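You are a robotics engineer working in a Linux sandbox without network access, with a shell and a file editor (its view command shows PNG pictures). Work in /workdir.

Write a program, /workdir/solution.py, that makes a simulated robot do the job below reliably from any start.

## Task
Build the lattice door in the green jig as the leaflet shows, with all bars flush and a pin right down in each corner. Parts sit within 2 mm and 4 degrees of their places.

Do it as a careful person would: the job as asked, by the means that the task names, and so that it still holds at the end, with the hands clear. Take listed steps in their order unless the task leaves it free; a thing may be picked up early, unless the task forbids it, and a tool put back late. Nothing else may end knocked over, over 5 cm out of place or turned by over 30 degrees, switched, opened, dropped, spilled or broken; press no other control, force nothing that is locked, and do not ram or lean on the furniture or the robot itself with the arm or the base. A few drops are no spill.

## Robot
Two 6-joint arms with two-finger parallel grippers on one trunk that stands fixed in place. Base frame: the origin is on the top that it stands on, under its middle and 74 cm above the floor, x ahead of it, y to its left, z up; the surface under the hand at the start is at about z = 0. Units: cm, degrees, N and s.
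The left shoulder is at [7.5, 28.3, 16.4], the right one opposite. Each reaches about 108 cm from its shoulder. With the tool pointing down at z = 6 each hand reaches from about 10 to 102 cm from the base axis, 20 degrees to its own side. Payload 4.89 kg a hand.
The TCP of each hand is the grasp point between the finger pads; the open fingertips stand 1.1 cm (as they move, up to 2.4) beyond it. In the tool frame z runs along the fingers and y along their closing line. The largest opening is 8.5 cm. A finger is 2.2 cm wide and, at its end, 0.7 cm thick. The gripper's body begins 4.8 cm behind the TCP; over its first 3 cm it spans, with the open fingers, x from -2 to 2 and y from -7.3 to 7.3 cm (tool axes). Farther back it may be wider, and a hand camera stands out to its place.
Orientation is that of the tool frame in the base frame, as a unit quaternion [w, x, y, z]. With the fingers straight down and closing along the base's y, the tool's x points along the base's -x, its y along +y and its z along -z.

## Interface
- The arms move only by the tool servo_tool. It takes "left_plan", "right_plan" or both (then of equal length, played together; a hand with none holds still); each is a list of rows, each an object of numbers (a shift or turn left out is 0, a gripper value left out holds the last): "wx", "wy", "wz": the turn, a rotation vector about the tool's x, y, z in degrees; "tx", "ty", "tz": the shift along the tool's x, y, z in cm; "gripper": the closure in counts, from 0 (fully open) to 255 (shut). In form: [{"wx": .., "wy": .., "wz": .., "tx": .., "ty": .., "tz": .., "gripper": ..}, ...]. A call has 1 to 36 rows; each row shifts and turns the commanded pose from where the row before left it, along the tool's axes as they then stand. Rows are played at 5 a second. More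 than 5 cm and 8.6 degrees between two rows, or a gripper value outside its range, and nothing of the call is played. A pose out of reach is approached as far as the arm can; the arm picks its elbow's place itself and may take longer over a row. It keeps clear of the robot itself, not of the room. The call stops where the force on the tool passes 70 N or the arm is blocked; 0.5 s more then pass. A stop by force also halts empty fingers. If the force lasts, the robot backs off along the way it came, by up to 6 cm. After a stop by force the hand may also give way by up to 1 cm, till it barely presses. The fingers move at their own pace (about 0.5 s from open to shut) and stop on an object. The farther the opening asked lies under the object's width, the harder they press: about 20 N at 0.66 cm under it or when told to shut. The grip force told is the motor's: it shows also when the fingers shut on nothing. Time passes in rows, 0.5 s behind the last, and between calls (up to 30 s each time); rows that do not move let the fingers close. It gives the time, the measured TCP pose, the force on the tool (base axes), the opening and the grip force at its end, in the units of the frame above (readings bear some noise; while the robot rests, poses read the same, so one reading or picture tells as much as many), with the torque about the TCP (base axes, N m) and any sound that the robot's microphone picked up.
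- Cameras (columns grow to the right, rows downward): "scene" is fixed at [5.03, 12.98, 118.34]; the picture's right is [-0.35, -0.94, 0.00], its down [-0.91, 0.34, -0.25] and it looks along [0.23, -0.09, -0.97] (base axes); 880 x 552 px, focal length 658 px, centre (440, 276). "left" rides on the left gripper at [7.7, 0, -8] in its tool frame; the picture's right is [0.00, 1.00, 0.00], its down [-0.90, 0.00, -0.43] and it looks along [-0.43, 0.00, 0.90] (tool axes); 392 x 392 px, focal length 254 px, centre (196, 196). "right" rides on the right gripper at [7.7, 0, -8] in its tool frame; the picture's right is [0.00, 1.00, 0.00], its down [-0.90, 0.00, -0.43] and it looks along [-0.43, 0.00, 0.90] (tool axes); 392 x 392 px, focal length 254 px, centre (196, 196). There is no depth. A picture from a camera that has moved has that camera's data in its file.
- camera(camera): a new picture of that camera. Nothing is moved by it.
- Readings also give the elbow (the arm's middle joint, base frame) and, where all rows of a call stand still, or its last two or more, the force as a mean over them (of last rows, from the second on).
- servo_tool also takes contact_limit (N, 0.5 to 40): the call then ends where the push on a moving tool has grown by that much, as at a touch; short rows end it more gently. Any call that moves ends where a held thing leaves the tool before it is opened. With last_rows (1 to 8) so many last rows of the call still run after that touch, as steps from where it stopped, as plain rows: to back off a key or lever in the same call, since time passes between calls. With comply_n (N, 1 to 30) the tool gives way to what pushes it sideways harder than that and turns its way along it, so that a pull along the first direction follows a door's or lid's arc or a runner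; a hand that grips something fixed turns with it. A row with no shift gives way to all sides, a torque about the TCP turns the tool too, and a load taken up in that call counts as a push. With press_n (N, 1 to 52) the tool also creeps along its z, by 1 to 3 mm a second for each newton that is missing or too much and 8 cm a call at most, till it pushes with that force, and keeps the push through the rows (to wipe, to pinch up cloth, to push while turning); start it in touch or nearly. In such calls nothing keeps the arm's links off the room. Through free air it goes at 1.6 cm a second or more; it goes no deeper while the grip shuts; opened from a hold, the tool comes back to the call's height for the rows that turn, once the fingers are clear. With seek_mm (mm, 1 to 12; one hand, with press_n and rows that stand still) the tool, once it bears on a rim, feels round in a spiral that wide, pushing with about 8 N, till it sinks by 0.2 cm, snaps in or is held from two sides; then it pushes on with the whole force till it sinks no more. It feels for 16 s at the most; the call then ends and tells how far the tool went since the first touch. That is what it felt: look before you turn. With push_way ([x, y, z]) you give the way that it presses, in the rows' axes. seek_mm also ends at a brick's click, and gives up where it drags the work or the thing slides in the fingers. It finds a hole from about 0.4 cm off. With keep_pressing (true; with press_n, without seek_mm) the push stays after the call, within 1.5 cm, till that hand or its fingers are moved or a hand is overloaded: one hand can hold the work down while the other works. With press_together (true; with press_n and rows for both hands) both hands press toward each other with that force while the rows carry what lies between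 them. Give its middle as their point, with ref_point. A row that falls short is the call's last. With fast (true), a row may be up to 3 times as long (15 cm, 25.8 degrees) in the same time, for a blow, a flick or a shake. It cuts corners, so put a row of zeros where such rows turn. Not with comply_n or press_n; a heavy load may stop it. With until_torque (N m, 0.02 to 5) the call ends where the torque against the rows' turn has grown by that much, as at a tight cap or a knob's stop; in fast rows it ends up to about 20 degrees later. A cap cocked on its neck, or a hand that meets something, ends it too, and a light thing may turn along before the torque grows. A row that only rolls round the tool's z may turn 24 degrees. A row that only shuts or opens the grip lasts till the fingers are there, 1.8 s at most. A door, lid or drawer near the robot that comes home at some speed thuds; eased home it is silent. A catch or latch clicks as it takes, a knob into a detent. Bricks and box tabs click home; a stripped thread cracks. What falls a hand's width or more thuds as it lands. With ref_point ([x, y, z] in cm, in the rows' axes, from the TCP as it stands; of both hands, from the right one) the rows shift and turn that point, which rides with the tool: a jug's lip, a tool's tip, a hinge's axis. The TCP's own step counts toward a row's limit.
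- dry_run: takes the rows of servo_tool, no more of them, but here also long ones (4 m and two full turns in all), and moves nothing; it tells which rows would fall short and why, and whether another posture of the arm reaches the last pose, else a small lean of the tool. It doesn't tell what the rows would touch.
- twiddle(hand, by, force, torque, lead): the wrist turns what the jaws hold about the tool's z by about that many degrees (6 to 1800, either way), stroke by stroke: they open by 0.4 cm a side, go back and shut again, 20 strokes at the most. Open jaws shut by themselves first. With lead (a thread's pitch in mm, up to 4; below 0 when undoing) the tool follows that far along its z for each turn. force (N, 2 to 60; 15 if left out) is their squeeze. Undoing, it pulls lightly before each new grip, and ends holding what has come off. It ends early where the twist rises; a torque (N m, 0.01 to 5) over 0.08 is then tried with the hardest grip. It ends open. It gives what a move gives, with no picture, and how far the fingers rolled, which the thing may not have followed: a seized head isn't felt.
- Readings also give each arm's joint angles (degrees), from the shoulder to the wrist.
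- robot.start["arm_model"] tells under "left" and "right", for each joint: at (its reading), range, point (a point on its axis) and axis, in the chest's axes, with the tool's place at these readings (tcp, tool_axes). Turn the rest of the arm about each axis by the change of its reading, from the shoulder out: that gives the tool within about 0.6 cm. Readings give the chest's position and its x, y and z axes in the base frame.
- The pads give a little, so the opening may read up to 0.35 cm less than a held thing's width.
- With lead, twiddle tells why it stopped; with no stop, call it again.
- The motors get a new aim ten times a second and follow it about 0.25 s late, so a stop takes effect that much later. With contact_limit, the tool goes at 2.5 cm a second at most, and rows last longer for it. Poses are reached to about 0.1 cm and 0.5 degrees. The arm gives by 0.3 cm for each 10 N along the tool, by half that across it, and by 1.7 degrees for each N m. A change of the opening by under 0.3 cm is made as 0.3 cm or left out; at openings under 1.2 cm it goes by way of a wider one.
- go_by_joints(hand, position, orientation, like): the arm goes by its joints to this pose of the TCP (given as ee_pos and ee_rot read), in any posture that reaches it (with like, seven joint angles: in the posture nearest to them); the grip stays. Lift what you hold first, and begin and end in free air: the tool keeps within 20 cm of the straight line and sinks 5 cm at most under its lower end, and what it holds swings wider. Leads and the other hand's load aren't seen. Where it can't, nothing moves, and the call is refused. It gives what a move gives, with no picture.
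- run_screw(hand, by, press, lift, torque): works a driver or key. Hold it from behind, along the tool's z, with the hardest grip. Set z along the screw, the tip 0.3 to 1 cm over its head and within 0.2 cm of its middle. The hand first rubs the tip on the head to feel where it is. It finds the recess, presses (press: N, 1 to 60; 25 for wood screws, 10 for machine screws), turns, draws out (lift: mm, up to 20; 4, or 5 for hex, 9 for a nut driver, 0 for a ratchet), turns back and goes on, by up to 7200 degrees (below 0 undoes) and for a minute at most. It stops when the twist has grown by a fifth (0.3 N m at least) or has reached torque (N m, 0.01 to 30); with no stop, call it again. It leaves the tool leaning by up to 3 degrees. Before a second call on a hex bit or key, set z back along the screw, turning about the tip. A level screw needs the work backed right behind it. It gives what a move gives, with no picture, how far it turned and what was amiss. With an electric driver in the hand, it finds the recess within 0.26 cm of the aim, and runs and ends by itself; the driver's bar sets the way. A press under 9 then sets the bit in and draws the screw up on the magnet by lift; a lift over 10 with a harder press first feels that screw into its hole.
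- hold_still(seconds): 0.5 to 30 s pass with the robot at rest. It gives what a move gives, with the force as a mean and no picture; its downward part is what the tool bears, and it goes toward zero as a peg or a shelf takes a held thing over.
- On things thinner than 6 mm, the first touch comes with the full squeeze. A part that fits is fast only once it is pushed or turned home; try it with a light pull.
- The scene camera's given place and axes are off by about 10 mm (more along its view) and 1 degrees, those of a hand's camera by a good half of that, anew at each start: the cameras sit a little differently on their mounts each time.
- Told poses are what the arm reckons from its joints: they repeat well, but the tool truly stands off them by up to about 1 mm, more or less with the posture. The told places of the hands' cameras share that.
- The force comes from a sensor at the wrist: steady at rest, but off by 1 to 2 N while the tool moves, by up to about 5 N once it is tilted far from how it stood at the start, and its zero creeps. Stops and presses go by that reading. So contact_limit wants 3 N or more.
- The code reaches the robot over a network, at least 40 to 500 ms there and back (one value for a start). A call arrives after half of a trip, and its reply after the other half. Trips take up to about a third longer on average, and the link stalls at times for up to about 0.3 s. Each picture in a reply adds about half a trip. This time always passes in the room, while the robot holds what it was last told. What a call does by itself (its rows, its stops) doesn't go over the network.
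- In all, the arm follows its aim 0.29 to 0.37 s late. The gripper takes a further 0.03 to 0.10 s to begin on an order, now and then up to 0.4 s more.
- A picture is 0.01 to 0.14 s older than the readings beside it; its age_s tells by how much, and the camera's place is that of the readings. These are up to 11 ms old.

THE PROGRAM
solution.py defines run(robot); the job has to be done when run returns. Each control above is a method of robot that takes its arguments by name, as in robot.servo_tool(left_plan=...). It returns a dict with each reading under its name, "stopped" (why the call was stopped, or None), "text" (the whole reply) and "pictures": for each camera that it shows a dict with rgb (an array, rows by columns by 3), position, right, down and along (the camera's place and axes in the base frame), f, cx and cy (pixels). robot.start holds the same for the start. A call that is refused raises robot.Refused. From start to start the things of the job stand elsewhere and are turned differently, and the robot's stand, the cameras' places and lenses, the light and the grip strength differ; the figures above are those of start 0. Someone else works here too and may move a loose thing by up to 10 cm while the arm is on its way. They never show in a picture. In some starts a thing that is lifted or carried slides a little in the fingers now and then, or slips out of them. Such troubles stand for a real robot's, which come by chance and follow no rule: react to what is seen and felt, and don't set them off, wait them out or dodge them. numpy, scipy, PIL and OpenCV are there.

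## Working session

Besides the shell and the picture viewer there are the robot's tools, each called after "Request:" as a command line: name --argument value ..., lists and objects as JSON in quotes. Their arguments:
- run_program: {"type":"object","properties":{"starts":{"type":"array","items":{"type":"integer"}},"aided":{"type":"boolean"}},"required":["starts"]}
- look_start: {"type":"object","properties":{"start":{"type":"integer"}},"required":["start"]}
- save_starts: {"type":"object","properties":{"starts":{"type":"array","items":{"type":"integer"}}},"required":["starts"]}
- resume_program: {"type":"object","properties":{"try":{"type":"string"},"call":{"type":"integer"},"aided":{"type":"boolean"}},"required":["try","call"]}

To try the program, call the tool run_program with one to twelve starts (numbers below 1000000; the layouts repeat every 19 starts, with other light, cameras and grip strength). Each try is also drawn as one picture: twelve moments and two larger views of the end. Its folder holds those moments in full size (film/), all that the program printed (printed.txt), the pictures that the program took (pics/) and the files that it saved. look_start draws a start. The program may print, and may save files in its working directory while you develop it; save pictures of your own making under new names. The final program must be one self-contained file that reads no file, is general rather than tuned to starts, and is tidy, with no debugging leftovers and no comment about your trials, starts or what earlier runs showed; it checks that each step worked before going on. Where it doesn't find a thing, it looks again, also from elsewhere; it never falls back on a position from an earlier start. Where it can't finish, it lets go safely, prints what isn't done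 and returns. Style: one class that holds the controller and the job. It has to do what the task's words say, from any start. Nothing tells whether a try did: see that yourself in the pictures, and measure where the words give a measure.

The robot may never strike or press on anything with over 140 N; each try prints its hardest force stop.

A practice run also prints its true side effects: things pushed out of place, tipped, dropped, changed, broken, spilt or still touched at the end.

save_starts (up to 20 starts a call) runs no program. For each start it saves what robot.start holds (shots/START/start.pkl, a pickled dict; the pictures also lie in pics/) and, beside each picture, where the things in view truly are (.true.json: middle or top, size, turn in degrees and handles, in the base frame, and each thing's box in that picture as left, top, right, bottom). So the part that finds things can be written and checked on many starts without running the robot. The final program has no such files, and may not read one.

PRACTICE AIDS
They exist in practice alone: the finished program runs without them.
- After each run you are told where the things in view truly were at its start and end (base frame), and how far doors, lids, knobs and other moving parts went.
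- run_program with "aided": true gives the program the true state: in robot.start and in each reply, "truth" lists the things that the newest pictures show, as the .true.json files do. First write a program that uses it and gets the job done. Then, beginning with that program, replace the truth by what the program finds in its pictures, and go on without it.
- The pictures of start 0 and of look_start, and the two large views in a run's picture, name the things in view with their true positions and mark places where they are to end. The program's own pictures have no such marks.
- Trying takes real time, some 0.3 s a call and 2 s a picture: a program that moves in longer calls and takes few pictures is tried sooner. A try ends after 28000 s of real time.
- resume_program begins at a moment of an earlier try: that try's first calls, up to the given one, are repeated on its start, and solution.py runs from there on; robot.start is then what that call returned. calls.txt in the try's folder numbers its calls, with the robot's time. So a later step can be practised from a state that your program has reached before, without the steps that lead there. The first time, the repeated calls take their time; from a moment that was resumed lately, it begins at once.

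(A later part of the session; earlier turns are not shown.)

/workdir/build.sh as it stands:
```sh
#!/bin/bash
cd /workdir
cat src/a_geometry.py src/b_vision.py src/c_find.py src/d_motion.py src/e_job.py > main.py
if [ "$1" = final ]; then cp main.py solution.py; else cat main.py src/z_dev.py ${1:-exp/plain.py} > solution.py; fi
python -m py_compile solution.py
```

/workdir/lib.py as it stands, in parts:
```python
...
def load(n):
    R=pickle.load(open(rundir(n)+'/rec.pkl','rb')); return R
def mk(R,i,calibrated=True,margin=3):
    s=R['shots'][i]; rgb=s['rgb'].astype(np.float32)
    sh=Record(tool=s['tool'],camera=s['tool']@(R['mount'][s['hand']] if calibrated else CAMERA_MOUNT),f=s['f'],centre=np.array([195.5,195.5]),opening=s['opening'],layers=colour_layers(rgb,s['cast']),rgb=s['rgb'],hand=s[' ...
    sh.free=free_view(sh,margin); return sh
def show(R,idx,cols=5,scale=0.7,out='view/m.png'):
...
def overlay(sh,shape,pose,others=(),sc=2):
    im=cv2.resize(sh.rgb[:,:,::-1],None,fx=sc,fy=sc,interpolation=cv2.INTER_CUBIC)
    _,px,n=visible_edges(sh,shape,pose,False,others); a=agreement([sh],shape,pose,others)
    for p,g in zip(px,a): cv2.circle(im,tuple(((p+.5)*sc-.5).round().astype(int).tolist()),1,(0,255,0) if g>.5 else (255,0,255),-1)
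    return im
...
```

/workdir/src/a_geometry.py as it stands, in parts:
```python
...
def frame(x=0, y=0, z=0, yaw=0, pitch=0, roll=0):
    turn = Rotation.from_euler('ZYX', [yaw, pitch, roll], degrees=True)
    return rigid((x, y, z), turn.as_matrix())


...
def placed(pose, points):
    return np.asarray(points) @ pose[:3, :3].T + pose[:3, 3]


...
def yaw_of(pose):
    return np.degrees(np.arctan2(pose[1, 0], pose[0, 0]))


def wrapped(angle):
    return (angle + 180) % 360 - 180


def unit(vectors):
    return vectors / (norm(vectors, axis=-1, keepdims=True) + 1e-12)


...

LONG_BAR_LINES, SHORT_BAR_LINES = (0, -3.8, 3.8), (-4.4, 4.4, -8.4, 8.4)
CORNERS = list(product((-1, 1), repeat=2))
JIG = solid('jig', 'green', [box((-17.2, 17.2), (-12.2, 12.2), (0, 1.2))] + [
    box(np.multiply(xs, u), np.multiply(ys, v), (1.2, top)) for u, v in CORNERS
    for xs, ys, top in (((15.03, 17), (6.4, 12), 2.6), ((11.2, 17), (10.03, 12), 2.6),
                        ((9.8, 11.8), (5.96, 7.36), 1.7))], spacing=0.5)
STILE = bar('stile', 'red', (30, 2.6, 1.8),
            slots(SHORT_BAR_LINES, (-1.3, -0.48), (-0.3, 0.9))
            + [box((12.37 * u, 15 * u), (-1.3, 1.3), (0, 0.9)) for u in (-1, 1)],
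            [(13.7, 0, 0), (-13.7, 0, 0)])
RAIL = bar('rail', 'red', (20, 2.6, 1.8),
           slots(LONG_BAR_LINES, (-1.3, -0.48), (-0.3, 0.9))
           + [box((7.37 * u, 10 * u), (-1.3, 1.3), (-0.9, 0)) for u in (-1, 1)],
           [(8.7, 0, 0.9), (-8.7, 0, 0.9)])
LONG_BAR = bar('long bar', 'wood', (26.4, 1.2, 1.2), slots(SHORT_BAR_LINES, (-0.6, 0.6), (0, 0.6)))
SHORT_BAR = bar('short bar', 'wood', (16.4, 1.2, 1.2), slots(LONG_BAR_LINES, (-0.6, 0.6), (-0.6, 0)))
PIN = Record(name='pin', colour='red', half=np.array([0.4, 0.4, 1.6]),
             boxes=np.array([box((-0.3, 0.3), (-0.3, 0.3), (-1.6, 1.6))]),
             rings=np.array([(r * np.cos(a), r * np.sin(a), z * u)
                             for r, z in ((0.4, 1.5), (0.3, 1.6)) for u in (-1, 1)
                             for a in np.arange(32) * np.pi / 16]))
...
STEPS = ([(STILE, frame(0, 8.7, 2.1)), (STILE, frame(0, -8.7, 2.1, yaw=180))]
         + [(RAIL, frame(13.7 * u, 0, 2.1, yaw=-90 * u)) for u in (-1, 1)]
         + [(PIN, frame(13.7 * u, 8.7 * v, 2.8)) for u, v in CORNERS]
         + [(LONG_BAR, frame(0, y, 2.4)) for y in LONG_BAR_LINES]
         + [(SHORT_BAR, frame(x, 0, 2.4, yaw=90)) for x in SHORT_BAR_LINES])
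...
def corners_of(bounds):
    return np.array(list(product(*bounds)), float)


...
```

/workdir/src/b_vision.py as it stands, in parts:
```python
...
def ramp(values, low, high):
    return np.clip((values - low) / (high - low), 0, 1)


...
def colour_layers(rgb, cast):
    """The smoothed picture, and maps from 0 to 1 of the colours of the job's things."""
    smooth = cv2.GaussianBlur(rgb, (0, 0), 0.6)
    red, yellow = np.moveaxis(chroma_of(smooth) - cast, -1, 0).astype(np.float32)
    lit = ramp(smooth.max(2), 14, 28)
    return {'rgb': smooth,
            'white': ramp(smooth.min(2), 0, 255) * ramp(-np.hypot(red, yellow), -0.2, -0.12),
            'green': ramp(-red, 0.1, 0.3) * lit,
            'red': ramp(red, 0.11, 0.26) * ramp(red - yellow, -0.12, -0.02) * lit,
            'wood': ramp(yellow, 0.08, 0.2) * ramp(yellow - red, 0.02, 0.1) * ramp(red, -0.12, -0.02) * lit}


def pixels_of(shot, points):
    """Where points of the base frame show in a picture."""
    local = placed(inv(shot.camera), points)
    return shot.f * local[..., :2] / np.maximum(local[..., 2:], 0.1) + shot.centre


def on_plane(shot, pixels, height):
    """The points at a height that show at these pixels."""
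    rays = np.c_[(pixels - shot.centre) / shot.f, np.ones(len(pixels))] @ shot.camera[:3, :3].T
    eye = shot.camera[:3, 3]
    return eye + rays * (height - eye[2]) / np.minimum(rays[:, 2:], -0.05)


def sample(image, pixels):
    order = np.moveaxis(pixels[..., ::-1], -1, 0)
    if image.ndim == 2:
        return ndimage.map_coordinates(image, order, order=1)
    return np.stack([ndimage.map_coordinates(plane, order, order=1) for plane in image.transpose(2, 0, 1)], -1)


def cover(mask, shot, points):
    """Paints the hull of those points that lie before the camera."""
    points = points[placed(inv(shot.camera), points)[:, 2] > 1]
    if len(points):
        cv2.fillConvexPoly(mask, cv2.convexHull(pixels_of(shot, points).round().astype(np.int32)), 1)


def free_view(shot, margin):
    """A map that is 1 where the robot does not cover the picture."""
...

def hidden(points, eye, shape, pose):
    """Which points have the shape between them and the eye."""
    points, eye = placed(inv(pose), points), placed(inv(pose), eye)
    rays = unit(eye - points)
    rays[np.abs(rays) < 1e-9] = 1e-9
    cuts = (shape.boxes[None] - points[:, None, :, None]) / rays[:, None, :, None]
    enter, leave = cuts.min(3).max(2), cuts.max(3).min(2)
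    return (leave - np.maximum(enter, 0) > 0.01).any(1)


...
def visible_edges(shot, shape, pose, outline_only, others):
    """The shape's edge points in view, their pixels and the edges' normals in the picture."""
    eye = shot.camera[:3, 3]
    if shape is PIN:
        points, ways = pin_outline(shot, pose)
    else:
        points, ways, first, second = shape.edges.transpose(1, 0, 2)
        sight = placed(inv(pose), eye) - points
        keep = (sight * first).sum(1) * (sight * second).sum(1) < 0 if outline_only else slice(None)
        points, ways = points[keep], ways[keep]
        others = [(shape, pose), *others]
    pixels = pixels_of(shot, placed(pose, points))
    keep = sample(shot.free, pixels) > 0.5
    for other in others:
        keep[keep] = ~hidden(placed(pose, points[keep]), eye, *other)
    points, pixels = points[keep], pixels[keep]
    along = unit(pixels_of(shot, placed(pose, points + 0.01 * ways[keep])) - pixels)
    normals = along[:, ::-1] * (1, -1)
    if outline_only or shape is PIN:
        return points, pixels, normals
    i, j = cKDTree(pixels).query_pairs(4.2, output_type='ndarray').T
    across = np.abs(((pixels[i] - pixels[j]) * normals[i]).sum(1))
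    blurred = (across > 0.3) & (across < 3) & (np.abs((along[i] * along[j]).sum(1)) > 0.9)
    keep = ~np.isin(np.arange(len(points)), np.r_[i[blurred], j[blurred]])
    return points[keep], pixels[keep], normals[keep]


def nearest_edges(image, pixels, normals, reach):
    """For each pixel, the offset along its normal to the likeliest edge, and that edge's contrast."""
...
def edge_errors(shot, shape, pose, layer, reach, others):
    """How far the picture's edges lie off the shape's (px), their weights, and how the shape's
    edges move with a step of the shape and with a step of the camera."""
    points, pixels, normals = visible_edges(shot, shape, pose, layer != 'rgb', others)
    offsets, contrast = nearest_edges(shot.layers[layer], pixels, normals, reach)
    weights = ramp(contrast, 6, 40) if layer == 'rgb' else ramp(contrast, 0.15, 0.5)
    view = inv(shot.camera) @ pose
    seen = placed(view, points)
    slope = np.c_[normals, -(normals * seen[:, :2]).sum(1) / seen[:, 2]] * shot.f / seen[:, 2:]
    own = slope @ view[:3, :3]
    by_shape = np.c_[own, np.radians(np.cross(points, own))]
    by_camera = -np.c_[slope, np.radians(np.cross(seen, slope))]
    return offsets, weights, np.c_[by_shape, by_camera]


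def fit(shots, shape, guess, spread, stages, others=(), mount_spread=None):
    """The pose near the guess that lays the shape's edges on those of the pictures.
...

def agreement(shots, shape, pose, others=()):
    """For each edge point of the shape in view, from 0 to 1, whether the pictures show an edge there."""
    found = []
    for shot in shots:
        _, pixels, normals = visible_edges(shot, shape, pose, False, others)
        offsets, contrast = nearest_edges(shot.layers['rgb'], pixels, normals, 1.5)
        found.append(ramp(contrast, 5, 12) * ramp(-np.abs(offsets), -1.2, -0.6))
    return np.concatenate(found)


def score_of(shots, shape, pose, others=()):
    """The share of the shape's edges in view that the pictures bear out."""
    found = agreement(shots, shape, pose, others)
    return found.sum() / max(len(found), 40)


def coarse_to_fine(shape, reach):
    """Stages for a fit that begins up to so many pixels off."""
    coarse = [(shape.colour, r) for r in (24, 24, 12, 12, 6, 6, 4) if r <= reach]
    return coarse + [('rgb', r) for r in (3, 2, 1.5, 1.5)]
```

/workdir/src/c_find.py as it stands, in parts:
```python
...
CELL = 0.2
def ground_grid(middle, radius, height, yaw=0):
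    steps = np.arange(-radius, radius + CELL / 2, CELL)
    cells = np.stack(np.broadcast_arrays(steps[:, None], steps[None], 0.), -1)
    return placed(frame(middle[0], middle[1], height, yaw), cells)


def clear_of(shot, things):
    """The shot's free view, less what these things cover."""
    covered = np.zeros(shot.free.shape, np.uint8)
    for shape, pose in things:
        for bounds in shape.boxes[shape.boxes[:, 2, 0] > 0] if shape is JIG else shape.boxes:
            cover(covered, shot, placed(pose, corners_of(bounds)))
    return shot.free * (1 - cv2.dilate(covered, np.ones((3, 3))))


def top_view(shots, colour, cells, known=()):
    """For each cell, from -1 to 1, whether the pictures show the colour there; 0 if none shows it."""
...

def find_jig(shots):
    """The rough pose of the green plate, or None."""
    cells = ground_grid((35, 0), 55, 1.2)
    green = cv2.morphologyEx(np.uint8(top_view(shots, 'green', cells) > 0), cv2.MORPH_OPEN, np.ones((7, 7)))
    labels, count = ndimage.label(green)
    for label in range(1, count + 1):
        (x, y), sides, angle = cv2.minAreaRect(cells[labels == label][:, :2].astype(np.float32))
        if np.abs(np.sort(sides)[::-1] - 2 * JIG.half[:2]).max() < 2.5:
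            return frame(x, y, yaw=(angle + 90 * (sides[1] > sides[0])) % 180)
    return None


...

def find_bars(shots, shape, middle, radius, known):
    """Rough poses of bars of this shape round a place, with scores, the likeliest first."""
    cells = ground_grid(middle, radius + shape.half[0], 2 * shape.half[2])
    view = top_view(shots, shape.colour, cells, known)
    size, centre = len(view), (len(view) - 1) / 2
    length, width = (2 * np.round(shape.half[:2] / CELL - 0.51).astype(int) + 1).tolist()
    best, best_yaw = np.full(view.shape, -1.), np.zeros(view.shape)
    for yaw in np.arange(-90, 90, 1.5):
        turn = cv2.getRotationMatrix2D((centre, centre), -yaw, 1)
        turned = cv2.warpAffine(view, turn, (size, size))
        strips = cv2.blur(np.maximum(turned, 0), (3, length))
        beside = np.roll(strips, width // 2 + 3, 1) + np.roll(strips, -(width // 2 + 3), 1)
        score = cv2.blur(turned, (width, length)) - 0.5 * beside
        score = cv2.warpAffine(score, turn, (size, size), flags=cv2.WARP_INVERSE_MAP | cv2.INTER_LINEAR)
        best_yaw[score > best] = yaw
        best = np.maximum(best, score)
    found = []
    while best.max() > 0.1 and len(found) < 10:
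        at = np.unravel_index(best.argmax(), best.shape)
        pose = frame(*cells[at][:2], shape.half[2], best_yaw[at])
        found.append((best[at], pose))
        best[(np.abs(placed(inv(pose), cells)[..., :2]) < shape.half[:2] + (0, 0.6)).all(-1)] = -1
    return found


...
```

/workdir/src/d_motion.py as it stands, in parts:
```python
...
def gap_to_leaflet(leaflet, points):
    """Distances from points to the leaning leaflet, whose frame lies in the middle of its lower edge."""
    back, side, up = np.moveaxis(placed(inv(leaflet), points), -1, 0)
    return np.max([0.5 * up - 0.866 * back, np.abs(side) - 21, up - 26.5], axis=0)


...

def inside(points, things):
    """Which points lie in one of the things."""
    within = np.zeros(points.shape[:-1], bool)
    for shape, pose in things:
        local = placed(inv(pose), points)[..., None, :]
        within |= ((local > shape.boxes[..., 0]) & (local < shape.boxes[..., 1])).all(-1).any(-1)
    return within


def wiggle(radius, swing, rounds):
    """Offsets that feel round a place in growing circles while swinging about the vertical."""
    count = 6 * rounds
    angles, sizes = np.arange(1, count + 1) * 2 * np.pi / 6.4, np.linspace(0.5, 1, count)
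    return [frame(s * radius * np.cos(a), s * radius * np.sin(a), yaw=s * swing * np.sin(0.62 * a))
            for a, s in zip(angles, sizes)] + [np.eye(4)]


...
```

```bash
cd /workdir; mkdir -p old && cp -r src old/src_v1 && python - <<'E'
import re
p='src/b_vision.py'; s=open(p).read()
s=s.replace("""            'wood': ramp(yellow, 0.08, 0.2) * ramp(yellow - red, 0.02, 0.1) * ramp(red, -0.12, -0.02) * lit}
""","""            'wood': ramp(yellow, 0.06, 0.16) * ramp(yellow - red, 0, 0.05) * ramp(red, -0.12, -0.02) * bright}
""")
s=s.replace("""    lit = ramp(smooth.max(2), 14, 28)
""","""    lit = ramp(smooth.max(2), 14, 28)
    bright = ramp(smooth.max(2) / np.median(smooth.max(2)), 0.7, 1.1)
""")
s=s.replace('''def hidden(points, eye, shape, pose):''','''def covered_by(shot, things, lowest=0.01):
    """A map that is 1 where these things show, as far as they lie above a height."""
    covered = np.zeros(shot.free.shape, np.uint8)
    for shape, pose in things:
        for bounds in shape.boxes:
            corners = placed(pose, corners_of(bounds))
            cover(covered, shot, corners[corners[:, 2] > lowest])
    return covered


def singled_out(shots, shape, known):
    """Copies of the shots in which the shape's colour is left only to loose things. Their map
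    'clear' is 0 where a known thing of that colour shows. Pins are darker than the frame's top."""
    copies, square = [], np.ones((3, 3))
    alike = [(kind, pose) for kind, pose in known if kind.colour == shape.colour]
    for shot in shots:
        colour, covered = shot.layers[shape.colour], covered_by(shot, alike)
        if shape.colour == 'wood':
            covered |= covered_by(shot, [thing for thing in known if thing[0] is JIG], 1.5)
        covered = cv2.dilate(covered, square)
        if shape is PIN:
            tops = cv2.erode(covered_by(shot, [thing for thing in alike if thing[0] is not PIN], 2.9), square)
            tops &= 1 - cv2.dilate(covered_by(shot, [thing for thing in alike if thing[0] is PIN], 2.9), square)
            red = shot.layers['rgb'][..., 0]
            dark = ramp(-red / (cv2.morphologyEx(red, cv2.MORPH_CLOSE, np.ones((21, 21))) + 1), -0.85, -0.7)
            colour, covered = colour * np.where(tops, dark, 1), covered & (1 - tops)
        clear = shot.free * (1 - covered)
        layers = {**shot.layers, shape.colour: np.float32(colour * (1 - covered))}
        copies.append(Record(**{**vars(shot), 'layers': layers, 'clear': clear}))
    return copies


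def hidden(points, eye, shape, pose):''')
s=s.replace('''    """The shape's edge points in view, their pixels and the edges' normals in the picture."""''','''    """The shape's edge points in view, the edges' directions, and their pixels and normals in the picture."""''')
s=s.replace('''    points, pixels = points[keep], pixels[keep]
    along = unit(pixels_of(shot, placed(pose, points + 0.01 * ways[keep])) - pixels)
    normals = along[:, ::-1] * (1, -1)
    if outline_only or shape is PIN:
        return points, pixels, normals
''','''    points, ways, pixels = points[keep], ways[keep], pixels[keep]
    along = unit(pixels_of(shot, placed(pose, points + 0.01 * ways)) - pixels)
    normals = along[:, ::-1] * (1, -1)
    if outline_only or shape is PIN:
        return points, ways, pixels, normals
''')
s=s.replace("    return points[keep], pixels[keep], normals[keep]\n","    return points[keep], ways[keep], pixels[keep], normals[keep]\n")
s=s.replace("    points, pixels, normals = visible_edges(shot, shape, pose, layer != 'rgb', others)","    points, _, pixels, normals = visible_edges(shot, shape, pose, layer != 'rgb', others)")
a=s.index('def agreement('); b=s.index('def coarse_to_fine')
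s=s[:a]+'''def agreement(shots, shape, pose, others=()):
    """For the shape's edge points in view, from 0 to 1, whether the pictures show an edge there:
    those of its lengthwise edges, and those of the crosswise edges in each half."""
    found, groups, axis = [], [], np.argmax(shape.half)
    for shot in shots:
        points, ways, pixels, normals = visible_edges(shot, shape, pose, False, others)
        offsets, contrast = nearest_edges(shot.layers['rgb'], pixels, normals, 1.5)
        found += list(ramp(contrast, 5, 12) * ramp(-np.abs(offsets), -1.2, -0.6))
        groups += list((np.abs(ways[:, axis]) < 0.7) * (1 + (points[:, axis] > 0)))
    return [np.array(found)[np.array(groups) == group] for group in range(3)]


def score_of(shots, shape, pose, others=(), unseen=0.5):
    """The share of the shape's edges in view that the pictures bear out; for a bar, in the worst group."""
    groups = agreement(shots, shape, pose, others)
    found = np.concatenate(groups)
    shares = [group.mean() if len(group) > 4 else unseen for group in groups if shape is not PIN]
    return min([found.sum() / max(len(found), 40), *shares])


def merit_of(shots, shape, pose, others=()):
    """What speaks for a bar's pose: notches and ends that are seen, less edges that are missed."""
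    lengthwise, *crosswise = agreement(shots, shape, pose, others)
    return (np.concatenate(crosswise) - 0.4).sum() - 0.5 * (1 - lengthwise).sum()


'''+s[b:]
open(p,'w').write(s)

p='src/c_find.py'; s=open(p).read()
a=s.index('def clear_of('); b=s.index('def find_jig')
s=s[:a]+'''def top_view(shots, colour, cells):
    """For each cell, from -1 to 1, whether the pictures show the colour there; 0 if none shows it."""
    total, weight = np.zeros(cells.shape[:2]), np.full(cells.shape[:2], 1e-9)
    for shot in shots:
        pixels = pixels_of(shot, cells).astype(np.float32)
        steepness = unit(shot.camera[:3, 3] - cells)[..., 2]
        share = cv2.remap(shot.clear, pixels, None, cv2.INTER_NEAREST) * steepness ** 6
        total += share * (2 * cv2.remap(shot.layers[colour], pixels, None, cv2.INTER_LINEAR) - 1)
        weight += share
    return (total / weight).astype(np.float32)


'''+s[b:]
a=s.index('def find_bars(')
s=s[:a]+'''def find_bars(shots, shape, middle, radius):
    """Rough poses of bars of this shape round a place, with scores, the likeliest first."""
    cells = ground_grid(middle, radius + shape.half[0], 2 * shape.half[2])
    view = top_view(shots, shape.colour, cells)
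    size, centre = len(view), (len(view) - 1) / 2
    length, width = (2 * np.round(shape.half[:2] / CELL - 0.51).astype(int) + 1).tolist()
    best, best_yaw = np.full(view.shape, -1, np.float32), np.zeros(view.shape)
    for yaw in np.arange(-90, 90, 2):
        turn = cv2.getRotationMatrix2D((centre, centre), -float(yaw), 1)
        turned = cv2.warpAffine(view, turn, (size, size))
        strips, stubs = (cv2.blur(np.maximum(turned, 0), sides) for sides in ((3, length), (width, 11)))
        beside = sum(np.roll(strips, u * (width // 2 + 3), 1) for u in (-1, 1))
        beyond = sum(np.roll(stubs, u * (length // 2 + 12), 0) for u in (-1, 1))
        score = cv2.blur(turned, (width, length)) - 0.4 * beside - 0.15 * beyond
        score = cv2.warpAffine(score, turn, (size, size), flags=cv2.WARP_INVERSE_MAP | cv2.INTER_LINEAR)
        best_yaw[score > best] = yaw
        best = np.maximum(best, score)
    found = []
    while best.max() > 0.15 and len(found) < 10:
        at = np.unravel_index(best.argmax(), best.shape)
        pose = frame(*cells[at][:2], shape.half[2], best_yaw[at])
        found.append((best[at], pose))
        along, across, _ = np.abs(np.moveaxis(placed(inv(pose), cells), -1, 0))
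        alike = np.abs(wrapped(2 * (best_yaw - best_yaw[at]))) < 30
        best[alike & (along < 2 * shape.half[0] - 3) & (across < shape.half[1] + 0.5 + along / 12)] = -1
        best[np.hypot(along, across) < 1] = -1
    return found


def find_pins(shots, middle, radius):
    """Rough poses of pins round a place, with scores, the likeliest first."""
    spots = []
    for shot in shots:
        labels, count = ndimage.label(cv2.blur(shot.layers['red'] * shot.clear, (3, 3)) > 0.55)
        for label, pixels in ndimage.value_indices(labels, ignore_value=0).items():
            place = on_plane(shot, np.mean(pixels, axis=1)[None, ::-1], 2)[0]
            area = len(pixels[0]) * (placed(inv(shot.camera), place)[2] / shot.f) ** 2
            if 0.25 < area < 6 and len(pixels[0]) > 6 and norm(place[:2] - middle) < radius:
                spots.append(place)
    found = []
    for spot in spots:
        cells = ground_grid(spot, 1.6, 0)
        views = [top_view(shots, 'red', cells + (0, 0, z)) for z in (0.4, 1.6, 2.6, 3.5)]
        scores = cv2.blur(np.dstack(views), (3, 3))
        row, column, level = np.unravel_index(scores.argmax(), scores.shape)
        size = ramp((views[level] > 0).sum() * CELL ** 2, 0.3, 1.5)
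        found.append(((scores.max() + 1) * (1 + size) / 4, frame(*cells[row, column, :2], PIN.half[2])))
    distinct = []
    for score, pose in sorted(found, key=lambda pair: -pair[0]):
        if all(norm(pose[:2, 3] - other[:2, 3]) > 2 for _, other in distinct):
            distinct.append((score, pose))
    return distinct


def find_parts(shots, shape, middle, radius):
    return find_pins(shots, middle, radius) if shape is PIN else find_bars(shots, shape, middle, radius)


def mismatch(shape, first, second):
    """How much two poses of a part differ as seen from above, as a length."""
    turn = 0 if shape is PIN else abs(wrapped(2 * (yaw_of(first) - yaw_of(second)))) / 2
    return norm(first[:2, 3] - second[:2, 3]) + turn / 4


def fit_any_face(shots, shape, guess, spread, reach, others=(), on_table=False):
    """The pose of a bar near a guess, on whichever face and end for end."""
    poses = []
    for roll, turn in product((0, 90, 180, 270), (0, 180)):
        start = guess @ frame(yaw=turn, roll=roll)
        if on_table:
            start[2, 3] = shape.half[1 if roll % 180 else 2]
        turned_spread = np.abs(np.kron(np.eye(2), frame(roll=roll)[:3, :3])) @ spread
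        poses.append(fit(shots, shape, start, turned_spread, coarse_to_fine(shape, reach), others))
    return max(poses, key=lambda pose: merit_of(shots, shape, pose, others))


def resting_bar(shot, shape, rough, known):
    """The pose of a bar that lies flat on the table near a rough pose."""
    return fit_any_face([shot], shape, rough, (1, 1, 0.02, 0.1, 0.1, 2), 6, known, on_table=True)


def propped_bar(shots, shape, rough, known):
    """The pose of a bar that lies on other things, from views of different sides."""
    ends = pixels_of(shots[0], placed(rough, np.outer((-1, 1), (shape.half[0], 0, 0)) + (0, 0, shape.half[2])))
    levels = [on_plane(shots[0], ends, height) for height in np.arange(0.6, 7, 0.3)]
    pairs = np.array([(first[0], second[1]) for first, second in product(levels, repeat=2)])
    lines = np.linspace(pairs[:, 0], pairs[:, 1], 40, axis=1)
    shown = np.mean([top_view([shot], shape.colour, lines) for shot in shots[1:]], axis=(0, 2))
    start, end = pairs[shown >= shown.max() - 0.03].mean(0)
    x, y, z = unit(end - start)
    guess = frame(*(start + end) / 2, np.degrees(np.arctan2(y, x)), -np.degrees(np.arcsin(z)))
    return fit_any_face(shots, shape, guess, (1, 0.5, 0.5, 10, 3, 3), 12, known)


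def pin_pose(middle, axis):
    """A pin's pose with its z along the axis, pointing up, and its y level."""
    x, y, z = unit(axis) * np.copysign(1, axis[2])
    return frame(*middle, np.degrees(np.arctan2(y, x)), np.degrees(np.arccos(min(z, 1))))


def resting_pin(shots, rough, known):
    """The pose of a pin near a rough pose, from views of different sides; or None."""
    steps = np.arange(-3, 3.01, 0.12)
    voxels = np.stack(np.meshgrid(steps, steps, steps[4:] + 2.6, indexing='ij'), -1) + (*rough[:2, 3], 0)
    red = np.min([sample(shot.layers['red'] * shot.clear, pixels_of(shot, voxels)) for shot in shots], axis=0) > 0.4
    red[red] = ~inside(voxels[red], known)
    labels, _ = ndimage.label(red)
    clouds = [voxels[labels == label] for label in np.flatnonzero(np.bincount(labels.ravel()) > 150) if label]
    scored = []
    for cloud in sorted(clouds, key=len)[-3:]:
        middle = cloud.mean(0)
        axis = np.linalg.svd(cloud - middle, full_matrices=False)[2][0]
        level = min((0.4, 1.6, 3, 3.4), key=lambda height: abs(height - middle[2]))
        guesses = [(0.12, frame(*middle[:2], z), (0.5, 0.5, 0.02, 0.1, 0.1, 0.01)) for z in (1.6, 2, 2.8)]
        guesses += [(0.08, pin_pose((*middle[:2], level), axis * (1, 1, 0.001)), (0.02, 0.5, 0.5, 15, 0.1, 0.01)),
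                    (0, pin_pose(middle, axis), (0.5, 0.5, 0.5, 15, 15, 0.01))]
        for bonus, guess, spread in guesses:
            pose = fit(shots, PIN, guess, spread, coarse_to_fine(PIN, 6), known)
            pose = pin_pose(pose[:3, 3], pose[:3, 2])
            away = norm(pose[:2, 3] - rough[:2, 3])
            scored.append((score_of(shots, PIN, pose, known) + bonus - away / 20, pose))
    return max(scored, key=lambda pair: pair[0])[1] if scored else None
'''
open(p,'w').write(s)

p='src/d_motion.py'; s=open(p).read()
a=s.index('def inside('); b=s.index('def wiggle')
ins=s[a:b]; s=s[:a]+s[b:]
open(p,'w').write(s)
p='src/a_geometry.py'; s=open(p).read()
s=s.replace("LONG_BAR_LINES, SHORT_BAR_LINES = ",ins+"LONG_BAR_LINES, SHORT_BAR_LINES = ",1)
open(p,'w').write(s)
p='lib.py'; s=open(p).read()
s=s.replace("sh.free=free_view(sh,margin);","sh.free=sh.clear=free_view(sh,margin);")
s=s.replace("_,px,n=visible_edges(sh,shape,pose,False,others); a=agreement([sh],shape,pose,others)","_,_,px,n=visible_edges(sh,shape,pose,False,others); off,con=nearest_edges(sh.layers['rgb'],px,n,1.5); a=ramp(con,5,12)*ramp(-np.abs(off),-1.2,-0.6)")
s+="""def known_of(R,hand,k): return [(JIG,R['jig'][hand])]+[(s,R['jig'][hand]@p) for s,p in STEPS[:k]]
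def fl(found): return [(round(float(a),2),*p[:2,3].round(1).tolist(),int(round(yaw_of(p)))) for a,p in found]
"""
open('lib.py','w').write(s)
E
./build.sh; cat > t2.py <<'E'
exec(open('lib.py').read())
for st in (0,1,2,3):
    R=load((10,st)); S=[mk(R,i) for i in [0,1,*range(6,13),13,14,*range(19,23)]]
    for shape in (STILE,RAIL,LONG_BAR,SHORT_BAR):
        t=time.time(); f=find_parts(singled_out(S,shape,known_of(R,'left',0)),shape,(35,0),68); print(st,shape.name,'%.1f'%(time.time()-t),fl(f))
    t=time.time(); f=find_parts(singled_out(S,PIN,known_of(R,'left',0)),PIN,(35,0),68); print(st,'pin %.1f'%(time.time()-t),fl([x for x in f if gap_to_leaflet(R['leaflet'],x[1][:3,3])>0]))
E
python t2.py
```

```text
0 stile 4.2 [(0.92, 36.8, 38.0, 0), (0.82, 28.6, 32.2, -4), (0.32, 9.8, -22.4, -74), (0.32, 38.8, -13.4, -22)]
0 rail 3.7 [(0.96, 9.6, -21.8, -74), (0.94, 40.8, -14.2, -22), (0.82, 33.2, 38.0, 0), (0.77, 25.0, 32.4, -4)]
0 long bar 4.2 [(0.91, 39.4, 55.0, -16), (0.87, 35.8, 48.2, 2), (0.85, 40.8, 43.2, 6), (0.43, 30.2, -21.8, 0), (0.43, 35.0, -26.6, 6), (0.36, 33.8, -34.8, -76), (0.25, 53.6, 10.6, -78), (0.19, 71.4, 75.0, 78), (0.17, 72.2, 72.2, 68)]
0 short bar 3.3 [(0.97, 35.0, -39.6, -76), (0.95, 54.4, 6.8, -78), (0.94, 39.6, -26.2, 6), (0.83, 34.6, -21.8, 0), (0.82, 34.8, 56.4, -16), (0.79, 39.8, 48.2, 2), (0.77, 36.6, 42.8, 6), (0.59, 25.2, -21.0, -90), (0.57, 22.8, -21.0, -90), (0.34, 47.8, 52.6, -16)]
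0 pin 0.3 [(1.0, 46.6, 37.1, 0), (1.0, 33.1, -11.7, 0), (1.0, 41.6, -15.5, 0), (0.57, 26.4, -24.8, 0), (0.46, 24.0, -15.6, 0), (0.45, 24.1, -19.2, 0), (0.39, 20.2, -33.5, 0)]
1 stile 3.7 [(0.89, 36.4, 38.4, -4), (0.86, 29.2, 31.4, -4), (0.31, 13.0, -13.4, -80), (0.29, 46.2, -14.4, -2)]
1 rail 3.3 [(0.94, 13.4, -15.6, -80), (0.91, 45.2, -14.4, -2), (0.8, 39.8, 38.2, -4), (0.77, 32.8, 31.2, -4)]
1 long bar 3.9 [(0.76, 20.6, 59.6, -36), (0.74, 33.2, 48.4, 4), (0.57, 40.6, 43.6, -4), (0.26, 50.6, 11.0, -76), (0.25, 34.6, -43.6, -6), (0.24, 42.4, -20.6, -14), (0.23, 43.2, -32.0, -32)]
1 short bar 3.7 [(0.98, 38.4, -44.0, -6), (0.96, 43.2, -20.8, -14), (0.95, 51.8, 6.2, -76), (0.93, 41.6, -31.0, -32), (0.74, 36.6, 48.6, 4), (0.72, 24.2, 57.0, -36), (0.69, 45.0, 43.4, -4), (0.58, 25.2, -21.0, -90), (0.56, 22.8, -21.0, -90), (0.41, 13.2, 65.0, -38)]
1 pin 0.2 [(1.0, 49.0, 36.9, 0), (0.3, 28.0, -32.0, 0), (0.29, 23.9, -22.8, 0), (0.29, 24.1, -19.2, 0), (0.25, 30.0, -11.0, 0)]
2 stile 4.1 [(0.88, 36.0, 29.0, 0), (0.86, 23.2, 20.8, 12), (0.42, 9.4, 6.6, 86), (0.3, 34.6, -21.6, -2)]
2 rail 3.5 [(0.91, 32.8, -21.6, -2), (0.89, 9.0, 1.8, 88), (0.79, 39.6, 29.0, 0), (0.79, 19.4, 20.2, 12)]
2 long bar 4.0 [(0.86, 31.4, 49.0, -12), (0.83, 27.4, 39.8, -6), (0.76, 25.2, 34.6, 0), (0.4, 27.4, -28.6, 4), (0.33, 34.8, -45.4, 68), (0.24, 48.6, 0.2, -88), (0.23, 43.6, -36.0, 12)]
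2 short bar 3.7 [(0.95, 48.8, -1.8, -90), (0.94, 45.4, -35.6, 12), (0.93, 33.8, -47.8, 70), (0.88, 32.2, -28.2, 4), (0.79, 36.2, 48.0, -12), (0.78, 31.4, 39.4, -6), (0.69, 29.4, 34.6, 0), (0.59, 17.8, -30.8, -90), (0.57, 20.2, -30.8, -90), (0.29, 23.0, 50.8, -12)]
2 pin 0.2 [(1.0, 9.6, 9.7, 0), (1.0, 37.4, 24.6, 0), (0.56, 74.0, -18.8, 0), (0.42, 19.1, -29.2, 0), (0.41, 33.7, -37.6, 0), (0.39, 4.4, -7.6, 0), (0.27, 18.9, -32.7, 0)]
3 stile 4.1 [(0.89, 39.2, 27.4, 0), (0.86, 40.4, 21.2, 4), (0.43, 55.6, -26.4, -2), (0.32, 37.8, -21.2, 0)]
3 rail 3.3 [(0.95, 42.4, -21.2, 0), (0.93, 50.8, -26.2, -2), (0.79, 43.0, 27.4, 0), (0.79, 37.0, 21.0, 4)]
3 long bar 3.5 [(0.9, 28.0, 40.6, 2), (0.87, 41.0, 45.2, -6), (0.83, 33.2, 32.4, 6), (0.24, 51.8, -3.6, 76), (0.24, 32.6, -50.4, -12), (0.23, 44.6, -37.6, 6), (0.21, 47.6, -31.2, 4)]
3 short bar 3.6 [(0.96, 51.8, -3.8, 76), (0.95, 33.6, -50.6, -12), (0.92, 47.0, -37.4, 6), (0.9, 47.6, -31.2, 4), (0.81, 36.6, 45.6, -4), (0.8, 23.0, 40.4, 2), (0.75, 37.2, 32.8, 6), (0.55, 25.2, -30.8, -90), (0.55, 22.8, -31.0, -90), (0.39, 36.4, 41.0, 4)]
3 pin 0.3 [(1.0, 26.4, 19.6, 0), (1.0, 43.2, -25.3, 0), (1.0, 41.2, 22.4, 0), (0.6, 24.3, -41.7, 0), (0.53, 9.1, -11.1, 0), (0.48, 15.9, -19.5, 0), (0.43, 23.9, -25.6, 0)]
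```

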